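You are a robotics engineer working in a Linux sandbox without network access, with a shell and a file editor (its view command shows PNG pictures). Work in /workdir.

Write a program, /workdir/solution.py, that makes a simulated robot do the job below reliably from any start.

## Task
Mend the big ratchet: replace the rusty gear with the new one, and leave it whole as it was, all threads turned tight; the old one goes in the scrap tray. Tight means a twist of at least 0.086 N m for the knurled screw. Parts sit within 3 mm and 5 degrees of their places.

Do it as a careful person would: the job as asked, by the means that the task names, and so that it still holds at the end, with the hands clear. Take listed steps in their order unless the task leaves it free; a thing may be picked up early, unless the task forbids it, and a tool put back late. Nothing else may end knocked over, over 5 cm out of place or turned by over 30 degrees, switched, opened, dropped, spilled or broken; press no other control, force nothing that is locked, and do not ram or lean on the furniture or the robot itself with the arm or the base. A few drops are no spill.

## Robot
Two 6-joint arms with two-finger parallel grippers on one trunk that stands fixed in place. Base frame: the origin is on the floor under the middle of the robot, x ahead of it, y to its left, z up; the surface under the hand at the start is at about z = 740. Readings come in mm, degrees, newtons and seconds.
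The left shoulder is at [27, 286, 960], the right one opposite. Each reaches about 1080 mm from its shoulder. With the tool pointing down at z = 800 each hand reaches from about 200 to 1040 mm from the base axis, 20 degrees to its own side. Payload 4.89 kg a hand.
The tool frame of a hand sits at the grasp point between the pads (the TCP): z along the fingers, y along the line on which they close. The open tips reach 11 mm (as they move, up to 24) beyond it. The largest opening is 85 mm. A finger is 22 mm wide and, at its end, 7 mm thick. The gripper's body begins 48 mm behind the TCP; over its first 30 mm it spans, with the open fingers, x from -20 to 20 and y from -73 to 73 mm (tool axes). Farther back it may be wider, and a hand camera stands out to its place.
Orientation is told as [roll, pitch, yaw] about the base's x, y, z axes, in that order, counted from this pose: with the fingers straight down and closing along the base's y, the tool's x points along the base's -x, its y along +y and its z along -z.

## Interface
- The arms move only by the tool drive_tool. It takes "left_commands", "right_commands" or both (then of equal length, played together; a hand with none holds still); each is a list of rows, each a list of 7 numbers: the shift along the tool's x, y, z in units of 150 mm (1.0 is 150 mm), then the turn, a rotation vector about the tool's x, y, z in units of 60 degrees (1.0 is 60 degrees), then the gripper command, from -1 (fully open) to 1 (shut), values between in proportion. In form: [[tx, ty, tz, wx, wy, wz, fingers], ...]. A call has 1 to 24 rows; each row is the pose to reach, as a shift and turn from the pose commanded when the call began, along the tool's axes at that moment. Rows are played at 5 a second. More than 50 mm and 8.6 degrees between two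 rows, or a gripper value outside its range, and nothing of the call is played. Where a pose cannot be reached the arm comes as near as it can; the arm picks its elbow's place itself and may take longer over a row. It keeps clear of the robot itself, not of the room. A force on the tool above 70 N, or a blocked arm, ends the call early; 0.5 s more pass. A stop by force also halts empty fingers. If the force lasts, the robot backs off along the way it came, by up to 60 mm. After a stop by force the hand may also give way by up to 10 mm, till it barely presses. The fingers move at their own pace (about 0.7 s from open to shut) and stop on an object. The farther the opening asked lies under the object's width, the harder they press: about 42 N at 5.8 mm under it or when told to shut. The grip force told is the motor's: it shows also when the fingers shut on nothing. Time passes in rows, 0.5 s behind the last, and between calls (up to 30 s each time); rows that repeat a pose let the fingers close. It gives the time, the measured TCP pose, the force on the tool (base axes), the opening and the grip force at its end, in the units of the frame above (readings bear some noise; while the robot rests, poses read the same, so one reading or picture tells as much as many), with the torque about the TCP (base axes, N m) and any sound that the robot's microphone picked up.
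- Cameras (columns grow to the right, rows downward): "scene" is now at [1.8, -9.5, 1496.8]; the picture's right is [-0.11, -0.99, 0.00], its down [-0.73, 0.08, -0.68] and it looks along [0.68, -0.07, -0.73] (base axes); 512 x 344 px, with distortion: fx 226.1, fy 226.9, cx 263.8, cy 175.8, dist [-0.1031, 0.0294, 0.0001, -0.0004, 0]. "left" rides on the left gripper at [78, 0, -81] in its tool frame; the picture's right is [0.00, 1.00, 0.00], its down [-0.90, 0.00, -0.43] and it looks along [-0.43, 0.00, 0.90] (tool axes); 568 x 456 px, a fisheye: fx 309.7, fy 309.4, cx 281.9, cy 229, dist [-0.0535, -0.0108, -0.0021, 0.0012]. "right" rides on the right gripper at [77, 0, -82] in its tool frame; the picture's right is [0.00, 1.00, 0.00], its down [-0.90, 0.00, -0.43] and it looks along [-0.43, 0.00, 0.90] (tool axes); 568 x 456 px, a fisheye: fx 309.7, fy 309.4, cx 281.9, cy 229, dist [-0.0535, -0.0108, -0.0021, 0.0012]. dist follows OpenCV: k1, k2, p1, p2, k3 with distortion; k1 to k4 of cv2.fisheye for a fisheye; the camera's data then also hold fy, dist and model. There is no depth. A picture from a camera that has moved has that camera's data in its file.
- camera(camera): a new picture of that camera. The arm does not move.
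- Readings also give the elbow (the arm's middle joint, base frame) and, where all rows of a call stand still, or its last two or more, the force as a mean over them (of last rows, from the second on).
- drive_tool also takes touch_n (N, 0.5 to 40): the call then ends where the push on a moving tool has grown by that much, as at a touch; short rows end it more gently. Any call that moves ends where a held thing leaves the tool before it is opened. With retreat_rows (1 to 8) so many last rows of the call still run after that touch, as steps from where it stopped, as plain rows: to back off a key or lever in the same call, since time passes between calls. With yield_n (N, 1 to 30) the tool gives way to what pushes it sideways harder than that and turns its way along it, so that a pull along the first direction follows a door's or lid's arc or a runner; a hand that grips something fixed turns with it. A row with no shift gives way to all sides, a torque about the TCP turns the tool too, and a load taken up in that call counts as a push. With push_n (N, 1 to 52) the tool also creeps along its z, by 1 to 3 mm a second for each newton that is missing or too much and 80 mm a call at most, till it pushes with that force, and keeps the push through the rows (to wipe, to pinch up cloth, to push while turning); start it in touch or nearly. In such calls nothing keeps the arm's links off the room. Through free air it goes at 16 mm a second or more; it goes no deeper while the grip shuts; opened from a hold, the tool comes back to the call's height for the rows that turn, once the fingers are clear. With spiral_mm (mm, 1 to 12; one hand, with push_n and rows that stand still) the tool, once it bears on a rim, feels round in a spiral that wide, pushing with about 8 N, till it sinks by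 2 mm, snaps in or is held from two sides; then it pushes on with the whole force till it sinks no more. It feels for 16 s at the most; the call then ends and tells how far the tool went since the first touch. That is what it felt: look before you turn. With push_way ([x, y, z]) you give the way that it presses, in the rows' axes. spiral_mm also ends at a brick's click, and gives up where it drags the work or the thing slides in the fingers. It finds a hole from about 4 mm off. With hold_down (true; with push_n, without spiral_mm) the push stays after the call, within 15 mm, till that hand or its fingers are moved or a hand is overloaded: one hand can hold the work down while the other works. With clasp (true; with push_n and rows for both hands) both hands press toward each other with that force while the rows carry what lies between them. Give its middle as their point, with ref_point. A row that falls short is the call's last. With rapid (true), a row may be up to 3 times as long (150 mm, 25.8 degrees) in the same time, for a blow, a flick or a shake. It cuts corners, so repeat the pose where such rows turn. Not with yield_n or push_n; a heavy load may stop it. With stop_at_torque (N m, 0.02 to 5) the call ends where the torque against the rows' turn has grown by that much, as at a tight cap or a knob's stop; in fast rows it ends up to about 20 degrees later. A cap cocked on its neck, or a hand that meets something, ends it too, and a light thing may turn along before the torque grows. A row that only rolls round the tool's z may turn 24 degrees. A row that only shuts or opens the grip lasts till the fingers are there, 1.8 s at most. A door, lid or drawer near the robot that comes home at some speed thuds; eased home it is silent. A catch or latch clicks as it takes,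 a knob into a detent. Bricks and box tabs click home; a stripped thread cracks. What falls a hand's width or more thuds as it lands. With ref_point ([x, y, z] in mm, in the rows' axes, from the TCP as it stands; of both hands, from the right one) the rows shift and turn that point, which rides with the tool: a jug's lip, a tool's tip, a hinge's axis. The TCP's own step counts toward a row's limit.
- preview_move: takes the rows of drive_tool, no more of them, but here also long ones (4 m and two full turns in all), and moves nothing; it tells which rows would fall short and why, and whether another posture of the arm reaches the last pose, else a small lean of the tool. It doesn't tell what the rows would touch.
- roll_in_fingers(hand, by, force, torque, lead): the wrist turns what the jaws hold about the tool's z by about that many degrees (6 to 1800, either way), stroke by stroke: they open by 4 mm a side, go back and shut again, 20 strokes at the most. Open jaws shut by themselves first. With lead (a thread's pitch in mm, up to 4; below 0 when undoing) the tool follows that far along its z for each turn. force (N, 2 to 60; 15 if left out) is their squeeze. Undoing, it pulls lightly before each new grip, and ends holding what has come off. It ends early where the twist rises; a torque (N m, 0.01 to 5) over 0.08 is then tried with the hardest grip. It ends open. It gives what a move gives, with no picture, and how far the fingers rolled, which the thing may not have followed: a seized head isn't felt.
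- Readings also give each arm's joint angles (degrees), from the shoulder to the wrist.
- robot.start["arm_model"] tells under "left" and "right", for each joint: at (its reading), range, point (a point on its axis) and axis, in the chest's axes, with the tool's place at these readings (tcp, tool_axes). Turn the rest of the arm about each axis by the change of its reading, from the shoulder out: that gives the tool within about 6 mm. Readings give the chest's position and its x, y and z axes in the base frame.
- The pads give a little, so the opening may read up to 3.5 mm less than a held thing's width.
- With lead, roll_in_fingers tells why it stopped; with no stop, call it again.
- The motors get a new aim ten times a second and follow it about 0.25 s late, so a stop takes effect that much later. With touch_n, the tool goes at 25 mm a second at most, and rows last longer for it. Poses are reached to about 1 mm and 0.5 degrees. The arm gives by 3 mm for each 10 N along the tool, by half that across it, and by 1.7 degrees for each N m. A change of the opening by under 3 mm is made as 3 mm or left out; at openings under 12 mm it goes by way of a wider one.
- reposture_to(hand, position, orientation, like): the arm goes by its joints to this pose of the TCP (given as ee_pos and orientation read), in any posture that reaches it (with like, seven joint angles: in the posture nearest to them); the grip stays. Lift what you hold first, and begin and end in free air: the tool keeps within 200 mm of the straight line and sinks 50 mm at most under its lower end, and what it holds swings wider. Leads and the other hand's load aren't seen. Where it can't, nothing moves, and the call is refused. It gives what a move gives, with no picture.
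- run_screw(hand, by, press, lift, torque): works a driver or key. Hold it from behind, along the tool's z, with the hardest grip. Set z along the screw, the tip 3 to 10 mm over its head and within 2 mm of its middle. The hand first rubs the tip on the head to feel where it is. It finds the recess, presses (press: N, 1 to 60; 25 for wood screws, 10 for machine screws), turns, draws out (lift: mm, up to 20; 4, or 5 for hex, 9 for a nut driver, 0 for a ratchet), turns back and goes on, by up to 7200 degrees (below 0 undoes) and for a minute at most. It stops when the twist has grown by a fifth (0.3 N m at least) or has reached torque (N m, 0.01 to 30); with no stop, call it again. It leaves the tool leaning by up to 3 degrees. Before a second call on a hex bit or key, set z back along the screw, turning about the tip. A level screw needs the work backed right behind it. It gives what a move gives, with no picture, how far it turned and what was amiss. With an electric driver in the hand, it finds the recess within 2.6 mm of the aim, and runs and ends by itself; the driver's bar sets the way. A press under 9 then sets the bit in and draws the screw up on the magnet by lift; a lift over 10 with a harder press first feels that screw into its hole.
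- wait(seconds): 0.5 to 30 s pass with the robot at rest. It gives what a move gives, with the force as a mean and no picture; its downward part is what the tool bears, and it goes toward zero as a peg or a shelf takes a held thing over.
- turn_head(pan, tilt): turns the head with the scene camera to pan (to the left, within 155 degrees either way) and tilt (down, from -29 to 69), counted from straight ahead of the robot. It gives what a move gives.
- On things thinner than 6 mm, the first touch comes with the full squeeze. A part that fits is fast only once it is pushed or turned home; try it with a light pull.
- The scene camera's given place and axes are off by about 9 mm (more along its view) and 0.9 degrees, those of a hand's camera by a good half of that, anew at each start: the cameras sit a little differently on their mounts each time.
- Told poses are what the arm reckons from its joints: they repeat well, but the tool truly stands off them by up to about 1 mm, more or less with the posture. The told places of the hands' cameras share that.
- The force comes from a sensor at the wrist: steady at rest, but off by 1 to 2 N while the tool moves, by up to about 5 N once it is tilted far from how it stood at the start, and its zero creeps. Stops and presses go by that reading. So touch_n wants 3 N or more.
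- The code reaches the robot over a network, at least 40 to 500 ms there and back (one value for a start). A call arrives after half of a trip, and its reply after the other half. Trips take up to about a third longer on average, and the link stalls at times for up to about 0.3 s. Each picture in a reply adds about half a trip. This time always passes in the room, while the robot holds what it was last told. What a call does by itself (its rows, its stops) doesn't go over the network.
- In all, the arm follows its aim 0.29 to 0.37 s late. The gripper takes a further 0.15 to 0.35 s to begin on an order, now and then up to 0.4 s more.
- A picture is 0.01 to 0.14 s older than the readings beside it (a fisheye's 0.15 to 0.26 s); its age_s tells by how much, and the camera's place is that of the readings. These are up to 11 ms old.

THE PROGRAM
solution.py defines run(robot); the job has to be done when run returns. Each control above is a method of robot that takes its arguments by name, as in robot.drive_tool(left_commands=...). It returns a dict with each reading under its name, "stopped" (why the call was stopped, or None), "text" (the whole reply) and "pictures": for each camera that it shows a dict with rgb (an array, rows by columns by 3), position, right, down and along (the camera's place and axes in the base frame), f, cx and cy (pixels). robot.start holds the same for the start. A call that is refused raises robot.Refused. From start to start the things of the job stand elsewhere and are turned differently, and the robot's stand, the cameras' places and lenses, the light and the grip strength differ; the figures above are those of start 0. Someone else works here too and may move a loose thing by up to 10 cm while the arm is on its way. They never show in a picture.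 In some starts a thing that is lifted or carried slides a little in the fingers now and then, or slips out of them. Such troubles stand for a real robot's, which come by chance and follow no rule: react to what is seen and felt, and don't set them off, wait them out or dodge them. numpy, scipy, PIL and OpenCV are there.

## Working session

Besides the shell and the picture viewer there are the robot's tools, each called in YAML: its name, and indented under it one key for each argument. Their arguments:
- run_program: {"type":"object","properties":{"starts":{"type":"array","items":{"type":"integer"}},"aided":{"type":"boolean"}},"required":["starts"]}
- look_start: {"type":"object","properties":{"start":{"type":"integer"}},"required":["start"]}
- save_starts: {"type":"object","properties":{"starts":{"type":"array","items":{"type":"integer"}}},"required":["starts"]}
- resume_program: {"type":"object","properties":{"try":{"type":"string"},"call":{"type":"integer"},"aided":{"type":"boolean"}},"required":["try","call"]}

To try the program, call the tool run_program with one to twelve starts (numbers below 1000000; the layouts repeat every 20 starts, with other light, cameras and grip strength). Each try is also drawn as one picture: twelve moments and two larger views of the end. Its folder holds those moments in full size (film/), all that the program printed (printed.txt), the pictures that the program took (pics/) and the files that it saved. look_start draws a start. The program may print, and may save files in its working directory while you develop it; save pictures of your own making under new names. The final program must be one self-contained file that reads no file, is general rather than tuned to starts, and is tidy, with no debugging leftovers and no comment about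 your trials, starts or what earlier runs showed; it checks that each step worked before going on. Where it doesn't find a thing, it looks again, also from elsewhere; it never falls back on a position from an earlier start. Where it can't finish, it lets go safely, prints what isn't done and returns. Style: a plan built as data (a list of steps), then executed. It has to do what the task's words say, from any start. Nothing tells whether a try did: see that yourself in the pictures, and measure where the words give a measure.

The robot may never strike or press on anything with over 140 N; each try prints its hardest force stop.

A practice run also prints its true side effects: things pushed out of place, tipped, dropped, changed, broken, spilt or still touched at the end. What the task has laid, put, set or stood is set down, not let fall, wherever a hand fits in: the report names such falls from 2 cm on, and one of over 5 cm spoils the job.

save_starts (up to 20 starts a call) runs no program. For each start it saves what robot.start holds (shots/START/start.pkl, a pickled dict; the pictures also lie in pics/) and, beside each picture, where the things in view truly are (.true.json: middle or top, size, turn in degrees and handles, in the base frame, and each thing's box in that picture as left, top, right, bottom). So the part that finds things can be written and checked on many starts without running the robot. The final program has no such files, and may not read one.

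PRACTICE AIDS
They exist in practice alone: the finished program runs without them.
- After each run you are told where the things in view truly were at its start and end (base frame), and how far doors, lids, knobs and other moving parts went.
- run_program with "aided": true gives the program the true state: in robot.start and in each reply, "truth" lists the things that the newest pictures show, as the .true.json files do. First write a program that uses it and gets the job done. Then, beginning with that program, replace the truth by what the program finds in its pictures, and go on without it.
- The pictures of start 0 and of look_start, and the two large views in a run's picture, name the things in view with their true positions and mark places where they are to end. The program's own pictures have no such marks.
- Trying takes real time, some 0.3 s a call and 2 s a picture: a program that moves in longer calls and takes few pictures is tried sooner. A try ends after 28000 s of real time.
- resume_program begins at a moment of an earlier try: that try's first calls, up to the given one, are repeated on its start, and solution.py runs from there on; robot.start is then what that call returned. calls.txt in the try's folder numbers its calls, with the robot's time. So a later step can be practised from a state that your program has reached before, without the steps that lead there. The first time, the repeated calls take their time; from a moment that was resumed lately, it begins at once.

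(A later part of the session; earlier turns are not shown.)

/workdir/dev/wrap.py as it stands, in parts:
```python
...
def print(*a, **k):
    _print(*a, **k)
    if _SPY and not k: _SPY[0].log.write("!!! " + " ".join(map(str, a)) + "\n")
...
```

```bash
cd /workdir; cat src/p3_find.py src/p4_arm.py src/p5_job.py
```

```text
# ---------------------------------------------------------------------------- finding things

def rust(light, red, yellow):
    """Rust is redder than the tray, in the tray's deep shade too."""
    return ramp(red, 0.45, 0.75) * ramp(yellow - 1.4 * red, 0.1, -0.2) * ramp(red - yellow + 0.7 * light, -1.4, -1.2)


def brass(light, red, yellow):
    """Brass is yellower than the wood; tarnished, it is known as a small, dark brown patch on its own."""
    brown = ramp(yellow, 0.22, 0.42) * ramp(yellow, 1.3, 1.0) * ramp(red, 0.75, 0.6)
    yellower = ramp((yellow - 1.3 * red - 0.07) * np.maximum(light + 2.6, 0), -0.1, 0.08)
    patches = ndimage.label(brown > 0.1)[0]
    tarnished = (np.bincount(patches.ravel())[patches] < 2000) * ramp(light, -0.7, -1.3)
    return brown * np.maximum(yellower, tarnished)


def steel(light, red, yellow):
    """Steel is grey; where it mirrors the blue table, its teeth show it."""
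    shade = np.exp(light / 2)
    teeth = blur(cv2.medianBlur(np.abs(shade - blur(shade, 2.0)).astype(np.float32), 5), 1.5)
    grey = ramp(red + yellow, 0.06, 0.2) * ramp(light, -2.0, -1.4)
    return np.maximum(grey, ramp(teeth, 0.012, 0.03)) * ramp(red + yellow, 0.75, 0.55)


def black(light, red, yellow):
    """The cover is a dark, neutral grey; shadows on the table are bluer, those on the wood yellower."""
    return ramp(light, -0.9, -1.2) * ramp(red, 0.08, 0.18) * ramp(red, 0.46, 0.36) * ramp(yellow, 0.4, 0.28)


GEAR_SHAPE = ((-20.0, -17.0, 12.0), (-17.0, 6.5, 20.3), (6.5, 22.0, 13.5), (22.0, 43.0, 11.0))
OLD_GEAR, NEW_GEAR = Part("the rusty gear", GEAR_SHAPE, rust, 125), Part("the new gear", GEAR_SHAPE, steel, 125)
SCREW = Part("a fallen screw", ((-20.0, -9.0, 2.5), (-9.0, -5.0, 5.0), (-5.0, 5.0, HEAD_WIDTH / 2)), brass, 180)

CHAMFER = 0.8
COVER_OUTLINE = teardrop(PLATE, 0.0)
BLOCK_OUTLINE = rectangle(84.0, 40.0, 0.0)
SQUARE_OUTLINE = rectangle(SQUARE, SQUARE, -CHAMFER, 1.0)
RATCHET_OUTLINE = ((-36, -20, 0, 104, 540), (0, 32, 42, 26, 20))     # half its width along its length, with a margin
HEAD_OUTLINE = circle(0.0, HEAD_WIDTH / 2, -CHAMFER)


def whole_map(view, z):
    return Map(view, view.on_level(view.centre, z), z, 1.2 * (view.place[2] - z), 2.0)


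def extent(patch):
    """A patch's middle, the bearing of its long side, its length and its width."""
    middle, (length, width), yaw = cv2.minAreaRect(patch.astype(np.float32))
    return np.array(middle), yaw + 90 * (width > length), max(length, width), min(length, width)


def best_of(fits, least):
    return max((fit for fit in fits if fit and fit.score >= least), key=lambda fit: fit.score, default=None)


def spots_of(part, view, ratchet=None, leaflet=None, z=TABLE + 25):
    """Places where something of the part's size and material stands out, the likeliest first.

    Steel and brass are not looked for beyond the leaflet's foot, nor steel on the ratchet itself.
    """
    plan, radius = whole_map(view, z), 0.43 * girth(part)
    like = plan.like(part.material)
    if part.material is not rust:
        above = view.place + (plan.points - view.place) * (view.place[2] - BODY_TOP + 12) / (view.place[2] - z)
        along, across = ((above[..., :2] - ratchet.xy) @ heading(ratchet.yaw + turn) for turn in (0, 90))
        own = np.abs(across) < np.interp(along, *RATCHET_OUTLINE, left=0, right=0)
        like[(own & (part.material is steel)) | ((plan.xy - leaflet.xy) @ heading(leaflet.yaw) > -5)] = 0
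    score = plan.share(like, 0, radius) - plan.share(like, 1.6 * radius, 2.3 * radius)
    peaks = (score == ndimage.maximum_filter(score, int(4 * radius / plan.step))) & (score > 0.4)
    return [Pose(xy, 0.0, z) for xy in plan.xy[peaks][np.argsort(-score[peaks])]]


def find_ratchet(view):
    """The closed ratchet: the rusty square with the black cover round it."""
    fits = []
    for spot in spots_of(OLD_GEAR, view, z=BODY_TOP + 15)[:2]:
        tail = Map(view, spot.xy, BODY_TOP + PLATE, 90, 2.0)
        if tail.dark.any():
            guess = Pose(spot.xy, bearing(tail.xy[tail.dark].mean(0) - spot.xy), BODY_TOP)
            guess = fit_outline([view], COVER_OUTLINE, guess, 18, 22, dark=True)
            fits.append(fit_outline([view], COVER_OUTLINE, guess, 6, 6, 15, dark=True)._replace(z=BODY_TOP))
    return best_of(fits, 0.3)


def find_leaflet(view, ratchet):
    """The foot of the leaflet that stands behind the ratchet: a point of it, and the bearing square to it."""
    plan = Map(view, ratchet.xy + (240, -70), TABLE, 195, 3.0)
    patches = plan.blobs(plan.paper, 3000, np.inf, clean=9)
    if not patches:
        return None
    paper = np.vstack(patches)
    depths = {yaw: paper @ heading(yaw) for yaw in range(-25, 26)}
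    yaw = max(depths, key=lambda yaw: np.sum(depths[yaw] < depths[yaw].min() + 8))
    return Pose(paper[depths[yaw].argmin()], yaw)


def find_cover(view):
    """The cover, however it lies."""
    plan, fits = whole_map(view, BODY_TOP), []
    for patch in plan.blobs(ndimage.binary_fill_holes(plan.like(black) > 0.5), 2000, 10000, clean=7)[:2]:
        for yaw in extent(patch)[1] + np.array([0, 180]):
            guess = Pose(patch.mean(0) - 26 * heading(yaw), yaw, BODY_TOP - 10)
            fits.append(fit_tilted([view], COVER_OUTLINE, black, guess, 16))
    return best_of(fits, 1.2)


def fit_cover(views, guess):
    """The cover's pose near the guess; where it lies about flat, its edges give that more finely."""
    tilted = best_of([fit_tilted(views, COVER_OUTLINE, black, guess, 10)], 1.2)
    flat = fit_in_space(views, COVER_OUTLINE, tilted or guess, 5, 3, 15, (TABLE, BODY_TOP), dark=True)
    return flat if flat.score > 0.42 or (tilted and abs(tilted.tilt) < 6) else tilted


def find_block(view):
    """The wooden block that has two holes for the screws."""
    plan, fits = whole_map(view, BLOCK_TOP), []
    for patch in plan.blobs(ndimage.binary_fill_holes(plan.warm), 2300, 6500, clean=7):
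        middle, yaw, length, width = extent(patch)
        if 68 < length < 120 and 30 < width < 0.7 * length:
            fits.append(fit_outline([view], BLOCK_OUTLINE, Pose(middle, wrap(yaw + 90, 180) - 90, BLOCK_TOP), 10, 8))
    return best_of(fits, 0.28)


def block_holes(x, y, yaw):
    return [point((x, y) + side * BLOCK_HOLE * heading(yaw), BLOCK_TOP) for side in (-1, 1)]


def find_tray(view):
    """The yellow tray; its score is 0 if only a part of it is in view."""
    plan = whole_map(view, TRAY_RIM)
    patches = plan.blobs(ndimage.binary_fill_holes(ndimage.binary_closing(plan.tray, iterations=2)), 3000, 26000)
    if not patches:
        return None
    middle, yaw, length, width = extent(patches[0])
    return Pose(middle, yaw, TRAY_FLOOR, float(125 < length < 175 and 108 < width < 155))


def find_head(view, xy, z):
    """A screw's head near xy whose top is at about this height."""
    head = best_of([fit_outline([view], HEAD_OUTLINE, Pose(xy, 0.0, z), 3.0, 0.0)], 0.34)
    return head if head and Map(view, head.xy, z, 4, 1.0).warm.mean() > 0.6 else None


# ---------------------------------------------------------------------------- moving an arm

TRAVEL = TABLE + 135.0        # a TCP this high clears everything on the table
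SURVEY = TABLE + 260.0
OPEN, SHUT = 85.0, 0.0
STROKE = (-120.0, 162.0)      # the yaws between which the wrist turns
TOUCH = 5.0
ACROSS = 250.0                # farther than this past the robot's middle, a hand would meet the resting one


class Slipped(Trouble):
    """The thing in the fingers has left them."""


class HeldDown(Trouble):
    """The thing in the fingers does not come up."""


class Cramped(Trouble):
    """The fingers find no room round a thing."""


class OutOfReach(Trouble):
    """The arm does not get to where it was sent."""


def line(start, end, step):
    """The poses, one a row, that lead straight from start to end."""
    way = end - start
    length, tilt, turn = np.linalg.norm(way[:3]), np.linalg.norm(way[4:]), np.linalg.norm(way[3:])
    rows = min(turn / 8.0, max(turn / 23.7, length / 0.4, tilt / 0.2))     # a pure roll may go faster
    count = int(np.ceil(max(rows, length / step)))
    return [start + way * k / count for k in range(1, count + 1)]


class Arm:
    """One arm. Each move is reckoned from the measured pose, so that errors never add up."""

    def __init__(self, robot, side):
        self.robot, self.side, self.sign = robot, side, 1 if side == "left" else -1
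        self.shoulder, self.rest = (27.0, 286.0 * self.sign), point((520.0, 430.0 * self.sign), SURVEY)
        self.mount = np.zeros(6)
        self.grip, self.lean, self.load, self.taken_at = OPEN, 0.0, None, None
        self._note(robot.start)

    def _note(self, reply):
        read = lambda name: reply[f"{self.side}_{name}"]
        self.pos = np.array(read("ee_pos"), float)
        self.roll, self.pitch, self.yaw = read("orientation")
        self.axes = attitude(self.yaw, self.pitch, self.roll)
        self.twist, self.opening, self.stopped = read("ft_torque")[2], read("opening"), reply["stopped"]

    def _play(self, poses, **options):
        """Play poses (x, y, z, yaw, pitch, roll); tell whether a stop asked for in the options came."""
        rows, last = [], np.zeros(3)
        for pose in poses:
            turn = Rotation.from_matrix(self.axes.T @ attitude(*pose[3:])).as_rotvec(degrees=True)
            if np.linalg.norm(turn - last) > 180:
                turn *= 1 - 360 / np.linalg.norm(turn)
            last = turn
            rows.append([*map(float, self.axes.T @ (pose[:3] - self.pos) / 150), *map(float, turn / 60),
                         1 - 2 * self.grip / OPEN])
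        try:
            self._note(self.robot.drive_tool(**{f"{self.side}_commands": rows}, **options))
        except self.robot.Refused as refusal:
            raise Trouble(f"a move was refused: {refusal}") from refusal
        if self.load and self.opening < self.load - 6:
            self.load = None
            raise Slipped("it slipped out of the fingers")
        if self.stopped and not options:
            raise Trouble(self.stopped)
        return bool(self.stopped)

    @property
    def pose(self):
        return np.array([*self.pos, self.yaw, self.pitch, self.roll])

    def move(self, place=None, yaw=None, lean=None, step=40.0, via=(), **options):
        """Go straight, or through the points in `via`, by `step` a row; place, yaw and lean stay unless given."""
        self.lean = self.lean if lean is None else lean
        place, yaw = self.pos if place is None else place, self.yaw if yaw is None else yaw
        way = np.array([*place, yaw, self.lean, 0]) - self.pose
        # The arm takes whole millimetres along the tool's axes, and half degrees.
        goal = self.pose + [*self.axes @ np.round(self.axes.T @ way[:3]), *np.round(way[3:] * 2) / 2]
        poses, start = [], self.pose
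        for corner in via:
            end = np.append(corner, (goal if distance(corner, start) > 12 else start)[3:])
            poses, start = poses + line(start, end, step) + [end], end
        poses += line(start, goal, step)
        return any(self._play(poses[k:k + 24], **options) for k in range(0, len(poses), 24))

    def rise(self, z):
        if self.pos[2] < z - 3:
            self.move(point(self.pos, z), step=15 if self.load else 35)

    def travel(self, place, yaw=0.0, lean=0.0, over=TRAVEL, via=(), within=8.0):
        """Go up until everything is cleared, across, and down again."""
        if -self.sign * place[1] > ACROSS:
            raise OutOfReach(f"the {self.side} arm would meet the other one")
        corners = [point(xy, over) for xy in via]
        if distance(self.pos, place) > 12:
            corners = [point(self.pos, over)] * int(self.pos[2] < over - 3) + corners
            corners += [point(place, over)] * int(place[2] < over - 3)
        self.move(place, yaw, lean, 30 if self.load else 45, corners)
        if np.linalg.norm(self.pos - place) > within:
            raise OutOfReach(f"the {self.side} arm does not reach {np.round(place)}")

        if opening != self.grip:
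            self.grip, self.load = opening, None
            self._play([self.pose])

    def take(self, width, widest=None):
        """Shut the fingers, and make sure that something of this width is between them."""
        fits = lambda: width - 3.5 < self.opening < (widest or width) + 2.5
        self.set_grip(SHUT)
        if not fits():
            self._play([self.pose] * 3)
        if not fits():
            raise Trouble(f"the fingers closed to {self.opening} mm where {width} mm were due")
        self.load, self.taken_at = width, self.pose

    def lift(self, height=10.0, pull=12.0):
        """Raise the load a little; if that takes more than this pull, lower it again."""
        start = self.pos
        if self.move(start + height * UP, step=3.4, touch_n=pull):
            self.move(start, step=3.4)
            raise HeldDown("something holds it down")

    def reach_down(self, xy, z, yaw, early=3.0):
        """Bring the open fingers down round a thing; they may touch down only so much early."""
        self.move(point(xy, self.pos[2] - 5), yaw)
        if self.move(point(xy, z), yaw, step=5.0, touch_n=TOUCH + 3):
            if self.pos[2] > z + early:
                raise Trouble("the fingers met something on their way down")
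            z = self.pos[2] + 1
        self.move(point(xy, z), yaw)

    def set_in(self, xy, z, yaw, feel=0.0):
        """Lower the load by touch to its seat, due at z; if it meets the seat's rim, feel this far for the way in."""
        if not self.move(point(xy, z - 10), yaw, step=2.5, via=[point(xy, self.pos[2] - 1)], touch_n=TOUCH):
            raise Trouble("nothing was met where the seat should be")
        if feel and self.pos[2] > z + 2:
            self._play([self.pose] * 3, push_n=6.0, push_way=[*map(float, -self.axes[2])], spiral_mm=feel)
        if self.pos[2] > z + 9:
            raise Trouble("something is in the way of the seat")

    def let_go(self):
        """Put back whatever is still held, and lift the open hand clear."""
        if self.load and np.linalg.norm(self.pos - self.taken_at[:3]) > 8:
            x, y, z, yaw, lean, _ = self.taken_at
            with contextlib.suppress(Trouble):
                self.travel(point((x, y), z + 40), yaw, lean, over=TRAVEL + 20)
                self.set_in((x, y), z, yaw, feel=3.0)
        if self.grip == SHUT:
            self.set_grip(min(self.opening + 12, OPEN))
        self.rise(TRAVEL)

    def look(self):
        self._note(self.robot.wait(seconds=0.5))
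        picture = self.robot.camera(camera=self.side)["pictures"][self.side]
        return View(picture, self.mount, self.pos, self.axes, self.opening)

    def look_from(self, xy, z, yaw=0.0, lean=0.0):
        """Take a picture with the open hand at this place, or as near to it as the arm reaches."""
        way, reach = np.subtract(xy, self.shoulder), 900 - 0.5 * (z - TRAVEL)
        self.rise(TRAVEL)
        self.set_grip(OPEN)
        self.travel(point(self.shoulder + way * min(1.0, reach / np.linalg.norm(way)), z), yaw, lean, within=80.0)
        return self.look()

    def survey(self, xy):
        return self.look_from(xy, SURVEY, lean=8.0)

    def peer(self, xy, z=TRAVEL):
        """Take a picture from almost straight above xy; the hand leans its fingers away as far as reach allows."""
        pitch = np.clip((815 - distance(xy, self.shoulder) - 0.7 * (z - TRAVEL)) / 5, 0.0, 15.0)
        return self.look_from(xy + np.array([35.0, 0.0]), z, lean=pitch)


# ---------------------------------------------------------------------------- looking for things

# Where a hand goes to look round; y counts toward the arm's own side.
LOOKOUTS = [(590, 60), (690, 10), (690, 240), (780, 120), (500, 250), (500, -130), (670, -160)]
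SEATED_GEAR_TOP = GEAR_SEAT + GEAR_HEIGHT
GEAR_TOPS = (TABLE + GEAR_HEIGHT, TABLE + GEAR_BLOCK_LIFT + GEAR_HEIGHT)
HEAD_TOP = BODY_TOP + PLATE + HEAD


class Job:
    """The two arms, and where things were last seen."""

    def __init__(self, robot):
        self.left, self.right = Arm(robot, "left"), Arm(robot, "right")
        self.ratchet = self.leaflet = self.cover = self.tray = self.block = None
        self.old_gear, self.new_gear, self.screws = [], [], []

    def thread(self, name):
        return self.ratchet.xy + THREADS[name] * heading(self.ratchet.yaw)

    def spots(self, part, view):
        return spots_of(part, view, self.ratchet, self.leaflet)

    @property
    def yaw(self):
        """The hand's yaw at which the fingers close along the ratchet."""
        return wrap(self.ratchet.yaw + 90, 180)


def search(arm, name, spots, inspect, hints=()):
    """Find a thing: first at the hinted places, then at those spotted from one lookout after another."""
    def places():
        yield from hints
        for x, y in LOOKOUTS:
            yield from spots(arm.survey((x, y * arm.sign)))

    done = []
    for place in filter(None, places()):
        if all(distance(place.xy, xy) > 10 for xy in done):
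            with contextlib.suppress(OutOfReach):
                found = inspect(place)
                if found:
                    return found
            done.append(place.xy)
    raise Trouble(f"{name} is nowhere to be seen")


def look_at(arm, name, find, height, hint):
    """Find a thing and look at it from straight above; give its pose and the picture that shows it."""
    def inspect(spot):
        view = arm.peer(spot.xy, height)
        thing = find(view)
        if thing and (not thing.score or distance(thing.xy, spot.xy) > 25):
            view = arm.peer(thing.xy, height)
            thing = find(view)
        return thing and thing.score and (thing, view)

    return search(arm, name, lambda view: [find(view)], inspect, [hint])


def look_at_block(job):
    job.block, view = look_at(job.right, "the screw block", find_block, TRAVEL, job.block)
    return view


def look_at_tray(job):
    job.tray, view = look_at(job.left, "the scrap tray", find_tray, TRAVEL + 65, job.tray)
    return view


def inspect_part(job, arm, part, spot):
    """Measure a part near this spot from three sides: the Pose of a gear that stands well, else its Lie."""
    views = [arm.peer(spot.xy, TRAVEL + 10)]
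    nearby = [near.xy for near in job.spots(part, views[0]) if distance(near.xy, spot.xy) < 30]
    if part is SCREW and not nearby:
        return None
    xy = min(nearby, key=lambda near: distance(near, spot.xy), default=spot.xy)
    for yaw in (-50.0, 50.0):
        arm.travel(point(xy, TRAVEL - 15), yaw, over=TRAVEL - 15)
        views.append(arm.look())
    if part is SCREW:
        return best_of([fit_part(views, part, xy)], 1.02)
    levels, plain = ([SEATED_GEAR_TOP], 0.4) if distance(xy, job.ratchet.xy) < 20 else (GEAR_TOPS, 0.5)
    square = fit_in_space(views[1:], SQUARE_OUTLINE, Pose(xy, 0.0, SEATED_GEAR_TOP - 12), 10, 45, 18, levels)
    rusty = views[0].sample(point(square.xy, square.z)[None], [views[0].likeness(rust)])[0].item() > 0.4
    stands = square.z in levels and rusty == (part is OLD_GEAR)
    if stands and square.score > plain:
        return square
    lie = best_of([fit_part(views, part, xy)], 1.0)
    return square if stands and lie and lie.tilt < 15 and distance(lie.xy, square.xy) < 8 else lie


def look_for(job, arm, part, hints=(), others=()):
    """Find and measure a part that is none of the others; one that turns up beside the spot is measured anew."""
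    def inspect(spot):
        found = inspect_part(job, arm, part, spot)
        if isinstance(found, Lie) and distance(found.xy, spot.xy) > 10:
            found = inspect_part(job, arm, part, found) or found
        return found if found and all(distance(found.xy, other.xy) > 10 for other in others) else None

    return search(arm, part.name, lambda view: job.spots(part, view), inspect, hints)


def inspect_cover(job, spot):
    """Measure, from two heights, the cover that lies at or near this spot."""
    arm = job.right
    views = [arm.peer(spot.xy + THREADS["inner"] * heading(spot.yaw))]
    cover = best_of([fit_outline(views, COVER_OUTLINE, spot, 10, 20, dark=True)], 0.45) or find_cover(views[0])
    if not cover:
        return None
    middle = cover.xy + THREADS["inner"] * heading(cover.yaw)
    arm.travel(point(middle, max(cover.z, BODY_TOP) + 70), wrap(cover.yaw + 90, 180), over=TRAVEL - 15)
    views.append(arm.look())
    return fit_cover(views, cover)


def look_at_cover(job):
    job.cover = search(job.right, "the cover", lambda view: [find_cover(view)],
                       lambda spot: inspect_cover(job, spot), [job.cover])
    return job.cover
```

```bash
cd /workdir; cat src/p6_rescue.py
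```

```text
# ---------------------------------------------------------------------------- parts that have fallen

LAID = -90.0        # the bearing of a lying part's top end at which the leaning hand gets at it
BITE = 6.0          # how far past a part's axis the finger tips go
ROUNDS = 8


def axis_of(lie):
    return point(np.sin(np.radians(lie.tilt)) * heading(lie.yaw), np.cos(np.radians(lie.tilt)))


def surface_of(part, lie):
    return rims(part.shape, np.array([[*lie.xy, lie.z, *axis_of(lie)]])).reshape(-1, 3)


def clearing(job, lie):
    """The nearest place to a fallen part that is bare enough for the hand to lean both ways."""
    plan = whole_map(job.right.survey((480.0, job.ratchet.xy[1] - 60)), TABLE)
    bare = ndimage.binary_closing(plan.table, iterations=2) | (np.linalg.norm(plan.xy - lie.xy, axis=-1) < 60)
    free = ndimage.minimum_filter(bare, (int(110 / plan.step), int(300 / plan.step)), mode="constant")
    places = plan.xy[free & (plan.xy[..., 0] > 380) & (plan.xy[..., 0] < job.ratchet.xy[0] - 120)]
    if not len(places):
        raise Trouble("there is no bare place on the table")
    return places[np.linalg.norm(places - lie.xy, axis=1).argmin()]


def pick_up(arm, part, lie, pitch=0.0):
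    """Take a fallen part across its axis or, where the fingers find no room, with the pads' edge or another way round.

    Give the part's thickest place in the tool's frame.
    """
    origin, surface = point(lie.xy, lie.z), surface_of(part, lie)
    hold = origin + (20.0 if part is not SCREW and lie.tilt < 60 else 0.0) * axis_of(lie)     # a steep gear by its hub
    ways = [(wrap(lie.yaw + turn, 180), 0.0, shift) for shift in (0, 8, -8) for turn in (0, 90, 40, -40)]
    ways += [(0.0, -35.0, 0)] * (part is SCREW)
    for yaw, lean, shift in [(lie.yaw, pitch, 0)] if pitch else ways:
        axes = attitude(yaw, lean)
        across = (surface[(surface - hold) @ axes[:, 2] < BITE] - hold) @ axes[:, 1]
        tips = hold + axes @ (shift, (across.min() + across.max()) / 2, BITE)
        tips[2] = max(tips[2], TABLE + 1.5 + 11 * abs(np.sin(np.radians(lean))))
        tcp = tips - tip_reach(np.ptp(across)) * axes[:, 2]
        try:
            arm.set_grip(min(np.ptp(across) + 13, OPEN))
            arm.travel(point(tcp, TRAVEL), yaw, lean)
            growth = (tip_reach(np.ptp(across)) - tip_reach(arm.grip)) * -axes[2, 2]     # the tips sink as they close
            arm.reach_down(tcp[:2], tcp[2] - growth, yaw)
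            arm.move(arm.pos + growth * UP)
            arm.take(min(girth(part), SQUARE), np.ptp(across) + 2)
            held = (origin - arm.pos) @ arm.axes
            arm.lift()
            return held
        except Trouble:
            arm.let_go()
    raise Cramped(f"{part.name} cannot be taken where it lies")


def drag_clear(job, lie):
    """Draw a screw away from the ratchet's side, the shut finger tips pressing lightly on it; give its new spot."""
    arm, across = job.right, heading(job.ratchet.yaw + 90)
    away = across * np.sign((lie.xy - job.ratchet.xy) @ across)
    start, end, back = lie.xy + 3 * away, lie.xy + 50 * away, heading(job.leaflet.yaw)
    end -= back * max((end - job.leaflet.xy) @ back + 22, 0.0)
    arm.set_grip(SHUT)
    arm.travel(point(start, TRAVEL), job.yaw)
    arm.reach_down(start, lie.z + HEAD_WIDTH / 2 + tip_reach(SHUT), job.yaw)
    arm.move(point(end, arm.pos[2]), step=3.0, push_n=4.0)
    return Pose(end, 0.0)


def put_down(arm, part, held, place, tilt, yaw, pitch=0.0, feel=0.0):
    """Set the held part down with its lowest point at this place; it then leans by `tilt`."""
    height = -surface_of(part, Lie((0, 0), 0.0, 0.0, 1.0, tilt))[:, 2].min()
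    tcp = place + height * UP - attitude(yaw, pitch) @ held
    arm.travel(tcp + 30 * UP, yaw, pitch, over=TRAVEL + 20)
    arm.set_in(tcp[:2], tcp[2], yaw, feel)
    arm.set_grip(min(arm.opening + 12, OPEN))
    arm.rise(TRAVEL)


def right_part(job, part, lie):
    """Bring a fallen part a step nearer to standing; give the spot where it then is.

    A lying part is first laid out on a bare place. From there the hand takes it leaning one way
    and stands it up leaning the other way: a gear on that place, a screw in the screw block.
    """
    arm, lie = job.right, lie._replace(yaw=LAID) if lie.tilt > 150 else lie
    place, steep = point(clearing(job, lie), TABLE), lie.tilt < 35
    if not steep and (distance(place, lie.xy) > 25 or abs(wrap(lie.yaw - LAID)) > 25):
        held = pick_up(arm, part, lie)
        put_down(arm, part, held, place, lie.tilt, np.clip(wrap(LAID + arm.yaw - lie.yaw), *STROKE), arm.lean)
        return Pose(place[:2], 0.0)
    into_block = part is SCREW and lie.tilt < 125
    if into_block:
        place = free_hole(job) - 8 * UP
    held = pick_up(arm, part, lie, 0.0 if steep else min(0.6 * lie.tilt, 62.0))
    upright = arm.lean - lie.tilt * np.cos(np.radians(arm.yaw - lie.yaw))
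    pitch = max(upright, -42.0)
    put_down(arm, part, held, place, pitch - upright, 0.0 if into_block else LAID, pitch, 5.0 * into_block)
    return Pose(place[:2], 0.0)


def block_contents(job):
    """For each hole of the screw block: its place, and the head of the screw that stands in it, if any."""
    view = look_at_block(job)
    return [(hole, find_head(view, hole[:2], BLOCK_TOP + HEAD)) for hole in block_holes(*job.block.xy, job.block.yaw)]


def free_hole(job):
    for hole, head in block_contents(job):
        if not head:
            return hole
    raise Trouble("the screw block has no free hole")


def holes_of(cover):
    """The places of the two screws' heads, if they stand in this cover."""
    places, heights = tipped(np.array(list(THREADS.values())), PLATE + HEAD + 2, cover.tilt)
    places = places * np.exp(1j * np.radians(cover.yaw))
    return {name: Pose(cover.xy + (place.real, place.imag), 0.0, cover.z + z)
            for name, place, z in zip(THREADS, places, heights)}


def heads_in_cover(job):
    """For each hole of the cover, the head of the screw that stands in it, if any."""
    holes = holes_of(job.cover)
    view = job.right.peer(np.mean([hole.xy for hole in holes.values()], axis=0))
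    return {name: find_head(view, hole.xy, hole.z) for name, hole in holes.items()}


def under_loose_cover(job, lie):
    middle = job.cover.xy + THREADS["inner"] * heading(job.cover.yaw)
    return distance(job.cover.xy, job.ratchet.xy) > 3 and lie.z < job.cover.z and distance(lie.xy, middle) < 65


def gather_screws(job):
    """Stand every screw that has left its hole in the screw block, unless the loose cover lies over it."""
    heads, along, across = heads_in_cover(job), heading(job.ratchet.yaw), heading(job.ratchet.yaw + 90)
    known = [head for head in heads.values() if head]
    holes = [hole for name, hole in holes_of(job.cover).items() if not heads[name]]
    nooks = [Pose(job.ratchet.xy + (POST - 33) * along + side * across, 0.0) for side in (-25, 25)]   # in deep shade
    for _ in range(ROUNDS):
        parked = [head for _, head in block_contents(job) if head] if len(known) < len(THREADS) else []
        if len(known + parked) >= len(THREADS):
            return
        lie = look_for(job, job.right, SCREW, job.screws + holes + nooks, known + parked)
        job.screws.insert(0, lie)
        if under_loose_cover(job, lie):
            known.append(lie)
            continue
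        try:
            job.screws.insert(0, right_part(job, SCREW, lie))
        except Cramped:
            job.screws.insert(0, drag_clear(job, lie))
    raise Trouble("a fallen screw does not come to stand")


def standing_new_gear(job):
    """Find the new gear, and stand it up if it has fallen over."""
    for _ in range(ROUNDS):
        gear = look_for(job, job.right, NEW_GEAR, job.new_gear)
        if isinstance(gear, Pose):
            return gear
        job.new_gear = [right_part(job, NEW_GEAR, gear)]
    raise Trouble("the new gear does not come to stand")
```

```bash
cd /workdir; cat src/p7_steps.py
```

```text
# ---------------------------------------------------------------------------- the steps

STROKE_LEAD = PITCH * (STROKE[1] - STROKE[0]) / 360
SCREW_GRIP, GEAR_GRIP, COVER_GRIP = 12.3, 5.0, 27.8   # the TCP above a head, a square, the cover's underside
SCREW_GAP, GEAR_GAP, COVER_GAP = 28.0, 40.0, 52.0     # openings to take them and to let them go
COVER_CARRY = SEATED_GEAR_TOP + COVER_GRIP + 6
COVER_ASIDE = POST - np.mean(list(THREADS.values()))  # so far along, the screws hang on either side of the post
COVER_CLEAR = 62.0
GEAR_CARRY = BODY_TOP + GEAR_HEIGHT + GEAR_GRIP + 10
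TIGHT = 0.086


def make_room(job):
    job.left.travel(job.left.rest)


def find_the_ratchet(job):
    job.ratchet = search(job.right, "the ratchet", lambda view: spots_of(OLD_GEAR, view),
                         lambda spot: find_ratchet(job.right.peer(spot.xy, TRAVEL + 35)))


def calibrate_right_camera(job):
    """Work out how the camera sits on its hand, from five sights of the screw block's holes."""
    look_at_block(job)
    arm, block, sights = job.right, job.block, []
    for ahead, height, yaw, pitch in ((50, 85, 0, 25), (0, 140, 0, 0), (0, 90, -90, 0), (0, 90, 90, 0), (0, 60, 0, 0)):
        arm.travel(point(block.xy + (ahead, 0), BLOCK_TOP + height), yaw, pitch, over=BLOCK_TOP + 85)
        view = arm.look()
        seen = find_block(view)
        if not seen or distance(seen.xy, block.xy) > 25:
            raise Trouble("the screw block is no longer where it was seen")
        holes = [hole_centre(view, hole[:2], BLOCK_TOP, 3.8) for hole in block_holes(*seen.xy, seen.yaw)]
        if any(hole is None for hole in holes):
            raise Trouble("the screw block's holes are not to be seen")
        holes.sort(key=lambda xy: xy @ heading(block.yaw))
        sights.append((view, view.project([point(xy, BLOCK_TOP) for xy in holes])))
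    arm.mount = fit_mount(sights, block_holes, (*block.xy, block.yaw))


def measure_ratchet(job):
    """Take the ratchet's place from its cover and its two screws together."""
    arm = job.right
    cover = inspect_cover(job, job.ratchet)
    if not cover or cover.z != BODY_TOP:
        raise Trouble("the cover's outline is unclear")
    view, axes = arm.look(), [cover.xy]
    for along in THREADS.values():
        head = find_head(view, cover.xy + along * heading(cover.yaw), HEAD_TOP)
        axes += [head.xy - along * heading(cover.yaw)] if head else []
    job.ratchet = cover._replace(xy=np.mean(axes, axis=0))
    job.cover, job.old_gear = job.ratchet, [job.ratchet]


def find_the_leaflet(job):
    """See how much room there is behind the ratchet; with no leaflet in sight, all that the arm reaches is free."""
    view = job.right.look_from(job.ratchet.xy + (0, -70), SURVEY - 30, yaw=-90.0)
    job.leaflet = find_leaflet(view, job.ratchet) or Pose(job.ratchet.xy + (250, 0), 0.0)


def reach_for_screw(arm, xy, z, yaw):
    arm.set_grip(SCREW_GAP)
    arm.travel(point(xy, z + 30), np.clip(yaw, -20, 20))
    arm.move(point(xy, z + 30), yaw)
    arm.reach_down(xy, z, yaw)


def regrip_screw(arm, xy, z, yaw):
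    """Let go of the head, bring the wrist round to this yaw and take the head again."""
    arm.set_grip(SCREW_GAP)
    arm.move(point(xy, z), yaw)
    arm.move(point(xy, z), yaw)
    arm.take(HEAD_WIDTH)


def holds_fast(arm):
    """Pull lightly at the held screw: does its thread hold it?"""
    start = arm.pos
    held = arm.move(start + 4 * UP, step=1.0, touch_n=TOUCH) or arm.pos[2] < start[2] + 1.5
    arm.move(start, step=2.0)
    return held


def undo_screw(job, name, depth=THREAD_DEPTH):
    """Turn a screw out of its thread, and leave it standing in the cover."""
    arm, xy, z = job.right, job.thread(name), HEAD_TOP + SCREW_GRIP
    reach_for_screw(arm, xy, z, STROKE[0])
    for stroke in range(1, 16):
        regrip_screw(arm, xy, z, STROKE[0])
        arm.move(arm.pos + STROKE_LEAD * UP, STROKE[1])
        if stroke * STROKE_LEAD > depth + 0.5 and not holds_fast(arm):
            arm.set_grip(SCREW_GAP)
            return
    raise Trouble("the screw does not come out")


def fetch_screw(job, xy, z):
    """Bring a screw that has left the cover back to its hole at xy, and keep hold of it."""
    arm = job.right
    gather_screws(job)
    head = best_of([head for _, head in block_contents(job)], 0.0)
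    if not head:
        raise Trouble("there is no screw in the block")
    reach_for_screw(arm, head.xy, head.z + SCREW_GRIP, job.yaw)
    arm.take(HEAD_WIDTH)
    arm.lift()
    arm.travel(point(xy, z + 30), job.yaw)
    arm.move(point(xy, z + 30), STROKE[1])
    arm.set_in(xy, z + 0.5, STROKE[1], feel=3.0)


def start_screw(job, name):
    """Turn the screw that stands in the cover until its thread holds it; else take it for one that has fallen over."""
    arm, xy, z = job.right, job.thread(name), HEAD_TOP + THREAD_DEPTH + SCREW_GRIP
    if heads_in_cover(job)[name]:
        reach_for_screw(arm, xy, z - 2, STROKE[1])
    else:
        fetch_screw(job, xy, z)
    with contextlib.suppress(Trouble):
        arm.take(HEAD_WIDTH)
        for _ in range(5):
            arm.move(None, STROKE[0], push_n=4.0)
            regrip_screw(arm, xy, z - 2, STROKE[1])
            if holds_fast(arm) and abs(arm.opening - HEAD_WIDTH) < 1:
                arm.set_grip(SCREW_GAP)
                return
    arm.set_grip(SCREW_GAP)
    job.screws.insert(0, right_part(job, SCREW, Lie(xy, arm.yaw, HEAD_TOP - 5, 1.0, 90.0)))
    raise Trouble("the thread does not take the screw")


def tighten_screw(job, name):
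    """Run a started screw down to its seat, then turn on until the pads slip, and read the twist."""
    arm, xy, z = job.right, job.thread(name), HEAD_TOP + SCREW_GRIP
    if distance(arm.pos, xy) > 5 or arm.pos[2] > z + 10:
        reach_for_screw(arm, xy, z + 1, STROKE[1])
    for _ in range(12):
        regrip_screw(arm, xy, z + 1, STROKE[1])
        if not arm.move(arm.pos - STROKE_LEAD * UP, STROKE[0], stop_at_torque=0.08):
            continue
        regrip_screw(arm, xy, z, max(arm.yaw, 0.0))
        idle, twists = arm.twist, []
        for turn in (16, 8, 8, 8, 8, 8, 8):
            arm.move(None, arm.yaw - turn)
            twists.append(arm.twist - idle)
        if max(twists) >= TIGHT:
            arm.set_grip(SCREW_GAP)
            return
    raise Trouble("the screw does not come tight")


def ready_cover(job):
    """Measure the cover, after gathering any screw that has left it; one that is out of reach now is fetched later."""
    look_at_cover(job)
    if not all(heads_in_cover(job).values()):
        attempt(job, "gather the screws", gather_screws, tries=2)
        look_at_cover(job)


def beside_gear(job):
    """Does the cover lie so that the gear's square is in a finger's way?"""
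    return 12 < distance(job.cover.xy, job.ratchet.xy) < COVER_CLEAR


def carry_cover(job, place, feel=0.0):
    """Take the cover by its collar, lay it down at this place and measure how it then lies.

    The fingers close along a flat cover, across one beside the gear, and on the level line of one that leans.
    """
    arm, cover, z = job.right, job.cover, place.z + COVER_GRIP
    dip, turn = np.angle(cover.tilt, deg=True), wrap(cover.yaw - place.yaw)
    facing = 0.0 if beside_gear(job) else dip if cover.tilt else 90.0
    yaw = wrap(cover.yaw + facing - turn / 2 + 20, 180) + turn / 2 - 20
    end_yaw, lean = yaw - turn, abs(cover.tilt) * heading(cover.yaw + dip - yaw)[0]
    tcp = point(cover.xy, cover.z) - COVER_GRIP * attitude(yaw, lean)[:, 2]
    arm.set_grip(COVER_GAP)
    arm.travel(point(tcp, max(tcp[2] + 30, TRAVEL - 15)), yaw, lean, over=TRAVEL - 15)
    arm.reach_down(tcp[:2], tcp[2], yaw, early=10.0)
    arm.take(BOSS_WIDTH)
    arm.lift(22.0, pull=18.0)
    arm.travel(point(place.xy, COVER_CARRY if feel else z + 14), end_yaw, over=COVER_CARRY)
    arm.set_in(place.xy, z, end_yaw, feel)
    arm.set_grip(COVER_GAP)
    job.cover = place
    look_at_cover(job)


def lay_cover_aside(job):
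    """Lay the cover, with the screws standing in it, across the body's end and the handle's post."""
    carry_cover(job, job.ratchet._replace(xy=job.ratchet.xy + COVER_ASIDE * heading(job.ratchet.yaw)))
    if distance(job.cover.xy, job.ratchet.xy) < COVER_CLEAR:
        raise Trouble("the cover is not clear of the gear")


def take_off_cover(job):
    """Lift the cover off; if it is held down, see that no thread still has its screw before the next try."""
    ready_cover(job)
    try:
        lay_cover_aside(job)
    except HeldDown:
        job.right.let_go()
        for name, hole in holes_of(job.cover).items():
            if distance(hole.xy, job.thread(name)) < 2.5:
                undo_screw(job, name, depth=0.0)
        raise


def put_on_cover(job):
    ready_cover(job)
    if beside_gear(job) or job.cover.tilt:
        lay_cover_aside(job)
    carry_cover(job, job.ratchet, feel=3.0)
    off = max(distance(job.cover.xy, job.ratchet.xy), distance(holes_of(job.cover)["outer"].xy, job.thread("outer")))
    if job.cover.z != BODY_TOP or off > 2.0:
        raise Trouble("the cover does not sit right")


def grip_square(arm, gear):
    """Take a standing gear by its square, after a last look that it is still there."""
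    yaw = wrap(gear.yaw, 90)
    arm.set_grip(GEAR_GAP)
    arm.travel(point(gear.xy, gear.z + GEAR_GRIP + 30), yaw)
    if fit_outline([arm.look()], SQUARE_OUTLINE, gear, 2.4, 3.0).score < 0.25:
        raise Trouble("the gear is no longer where it was seen")
    arm.reach_down(gear.xy, gear.z + GEAR_GRIP, yaw)
    arm.take(SQUARE)


def take_gear(arm, gear):
    grip_square(arm, gear)
    arm.move(arm.pos + 10 * UP, step=5.0)


def calibrate_left_camera(job):
    """Work out how the camera sits on its hand, from sights of the rusty gear's square, whose place is known."""
    job.right.travel(job.right.rest)
    arm, top, sights = job.left, point(job.ratchet.xy, SEATED_GEAR_TOP), []
    for shift in ((45, 0, 90), (0, 0, 130), (0, 50, 50), (0, -40, 50), (0, 0, 35)):
        arm.travel(top + shift, over=TRAVEL - 15, within=40.0)
        view = arm.look()
        square = fit_outline([view], SQUARE_OUTLINE, job.ratchet._replace(z=SEATED_GEAR_TOP), 6 if sights else 13, 8)
        if square.score < 0.25:
            raise Trouble("the rusty gear's square is unclear")
        sights.append((view, view.project(point(square.xy, square.z))))
        arm.mount = fit_mount(sights, lambda: top)


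def lies_in_tray(job):
    offsets = [spot.xy - job.tray.xy for spot in spots_of(OLD_GEAR, look_at_tray(job))]
    return any(abs(way @ heading(job.tray.yaw)) < 62 and abs(way @ heading(job.tray.yaw + 90)) < 52 for way in offsets)


def scrap_old_gear(job):
    arm, z = job.left, TRAY_FLOOR + GEAR_HEIGHT + GEAR_GRIP
    if not lies_in_tray(job):
        gear = look_for(job, arm, OLD_GEAR, job.old_gear)
        job.old_gear = [gear]
        if isinstance(gear, Pose):
            take_gear(arm, gear)
            arm.travel(point(job.tray.xy, z + 34), over=GEAR_CARRY)
            arm.set_in(job.tray.xy, z, 0.0)
            arm.set_grip(GEAR_GAP)
        else:
            held = pick_up(arm, OLD_GEAR, gear)
            put_down(arm, OLD_GEAR, held, point(job.tray.xy, TRAY_FLOOR), gear.tilt, arm.yaw)
        if not lies_in_tray(job):
            raise Trouble("the rusty gear is not in the tray")
    arm.travel(arm.rest)


def seated_gear(job):
    gear = inspect_part(job, job.right, NEW_GEAR, job.ratchet)
    if not isinstance(gear, Pose) or distance(gear.xy, job.ratchet.xy) > 2.5:
        raise Trouble("the new gear does not sit right")
    return gear._replace(xy=job.ratchet.xy)


def fit_new_gear(job):
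    arm, gear = job.right, standing_new_gear(job)
    job.new_gear = [gear, job.ratchet]
    take_gear(arm, gear)
    across = heading(job.ratchet.yaw + 90)
    beside = job.ratchet.xy + 70 * across * np.sign((gear.xy - job.ratchet.xy) @ across)
    arm.travel(point(job.ratchet.xy, GEAR_CARRY), job.yaw, over=GEAR_CARRY,
               via=[beside] * (distance(gear.xy, job.ratchet.xy) > 60))
    arm.set_in(job.ratchet.xy, SEATED_GEAR_TOP + GEAR_GRIP, job.yaw, feel=3.0)
    arm.set_grip(GEAR_GAP)
    job.new_gear = [job.ratchet]
    seated_gear(job)


def square_up_gear(job):
    """Turn the new gear, if need be, until its square stands as the old one's did."""
    arm = job.right
    for _ in range(3):
        gear = seated_gear(job)
        if abs(wrap(gear.yaw - job.ratchet.yaw, 90)) < 2.0:
            return
        grip_square(arm, gear)
        arm.move(None, job.yaw)
        arm.set_grip(GEAR_GAP)
    raise Trouble("the new gear's square is not true to the ratchet")


def check_ratchet(job):
    if not all(heads_in_cover(job).values()):
        raise Trouble("a screw is missing")
    job.right.travel(job.right.rest)


PLAN = [
    ("make room for the right arm", make_room),
    ("find the ratchet", find_the_ratchet),
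    ("calibrate the right camera", calibrate_right_camera),
    ("measure the ratchet", measure_ratchet),
    ("find the leaflet", find_the_leaflet),
    ("undo the outer screw", undo_screw, "outer"),
    ("undo the inner screw", undo_screw, "inner"),
    ("take off the cover", take_off_cover),
    ("calibrate the left camera", calibrate_left_camera),
    ("put the rusty gear in the scrap tray", scrap_old_gear),
    ("fit the new gear", fit_new_gear),
    ("put on the cover", put_on_cover),
    ("start the inner screw", start_screw, "inner"),
    ("start the outer screw", start_screw, "outer"),
    ("tighten the outer screw", tighten_screw, "outer"),
    ("tighten the inner screw", tighten_screw, "inner"),
    ("square up the new gear", square_up_gear),
    ("look the ratchet over", check_ratchet),
]


def attempt(job, title, action, *details, tries=6):
    """Try a step until it works; between tries, nothing stays in the hands."""
    for _ in range(tries):
        try:
            action(job, *details)
            return True
        except (Trouble, ValueError, cv2.error) as trouble:
            print(f"Trying to {title}: {trouble}")
            for arm in (job.left, job.right):
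                with contextlib.suppress(Trouble):
                    arm.let_go()
    return False


def run(robot):
    job = Job(robot)
    for done, step in enumerate(PLAN):
        if not attempt(job, *step):
            print("Not done: " + "; ".join(title for title, *_ in PLAN[done:]))
            return
    print("The ratchet is mended, and the rusty gear is in the scrap tray.")
```

```bash
cd /workdir/dev; awk '$2>730 && $2<900' ../runs/053_start101/log.txt | head -3; head -3 ../runs/053_start101/calls.txt; python3 - <<'E'
import re
for l in open('/workdir/runs/053_start101/log.txt'):
    m=re.match(r'(\d+) t?=?(\d+\.?\d*)',l)
    if m and 740<float(m.group(2))<745: print(l[:100])
    if m and 868<float(m.group(2))<872: print(l[:100])
E
```

```text
481 730.7 put_on_cover>ready_cover>gather_screws>look_for>inspect_part r camera p[564.8, -266.3, 860.7] o[0.2, 0.0, 49.6] F[-1.3, -0.6, 0.0] T0.01 op85.2/0.1 
482 734.2 put_on_cover>ready_cover>gather_screws>look_for>inspect_part>peer>look_from>rise r 1 p[564.5, -266.4, 874.4] o[0.2, 0.0, 49.6] F[-1.4, -1.2, -1.0] T0.0 op85.2/0.0 
483 736.5 put_on_cover>ready_cover>gather_screws>look_for>inspect_part>peer>look_from r 7 p[599.4, -266.8, 885.9] o[0.0, 14.8, 0.2] F[-2.1, -0.9, -0.1] T-0.03 op85.2/0.0 
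1 2.1 s drive_tool
2 4.3 s drive_tool
3 5.5 s wait
486 740.2 put_on_cover>ready_cover>gather_screws>look_for>inspect_part r 7 p[564.0, -268.6, 859.2] o
488 741.4 put_on_cover>ready_cover>gather_screws>look_for>inspect_part r camera p[564.4, -268.7, 859
489 743.6 put_on_cover>ready_cover>gather_screws>look_for>inspect_part r 5 p[565.0, -267.6, 860.3] o
491 744.8 put_on_cover>ready_cover>gather_screws>look_for>inspect_part r camera p[564.8, -267.6, 860
551 870.2 put_on_cover>ready_cover>gather_screws>block_contents>look_at_block>look_at>peer>look_from
553 871.4 put_on_cover>ready_cover>gather_screws>block_contents>look_at_block>look_at>peer>look_from
```

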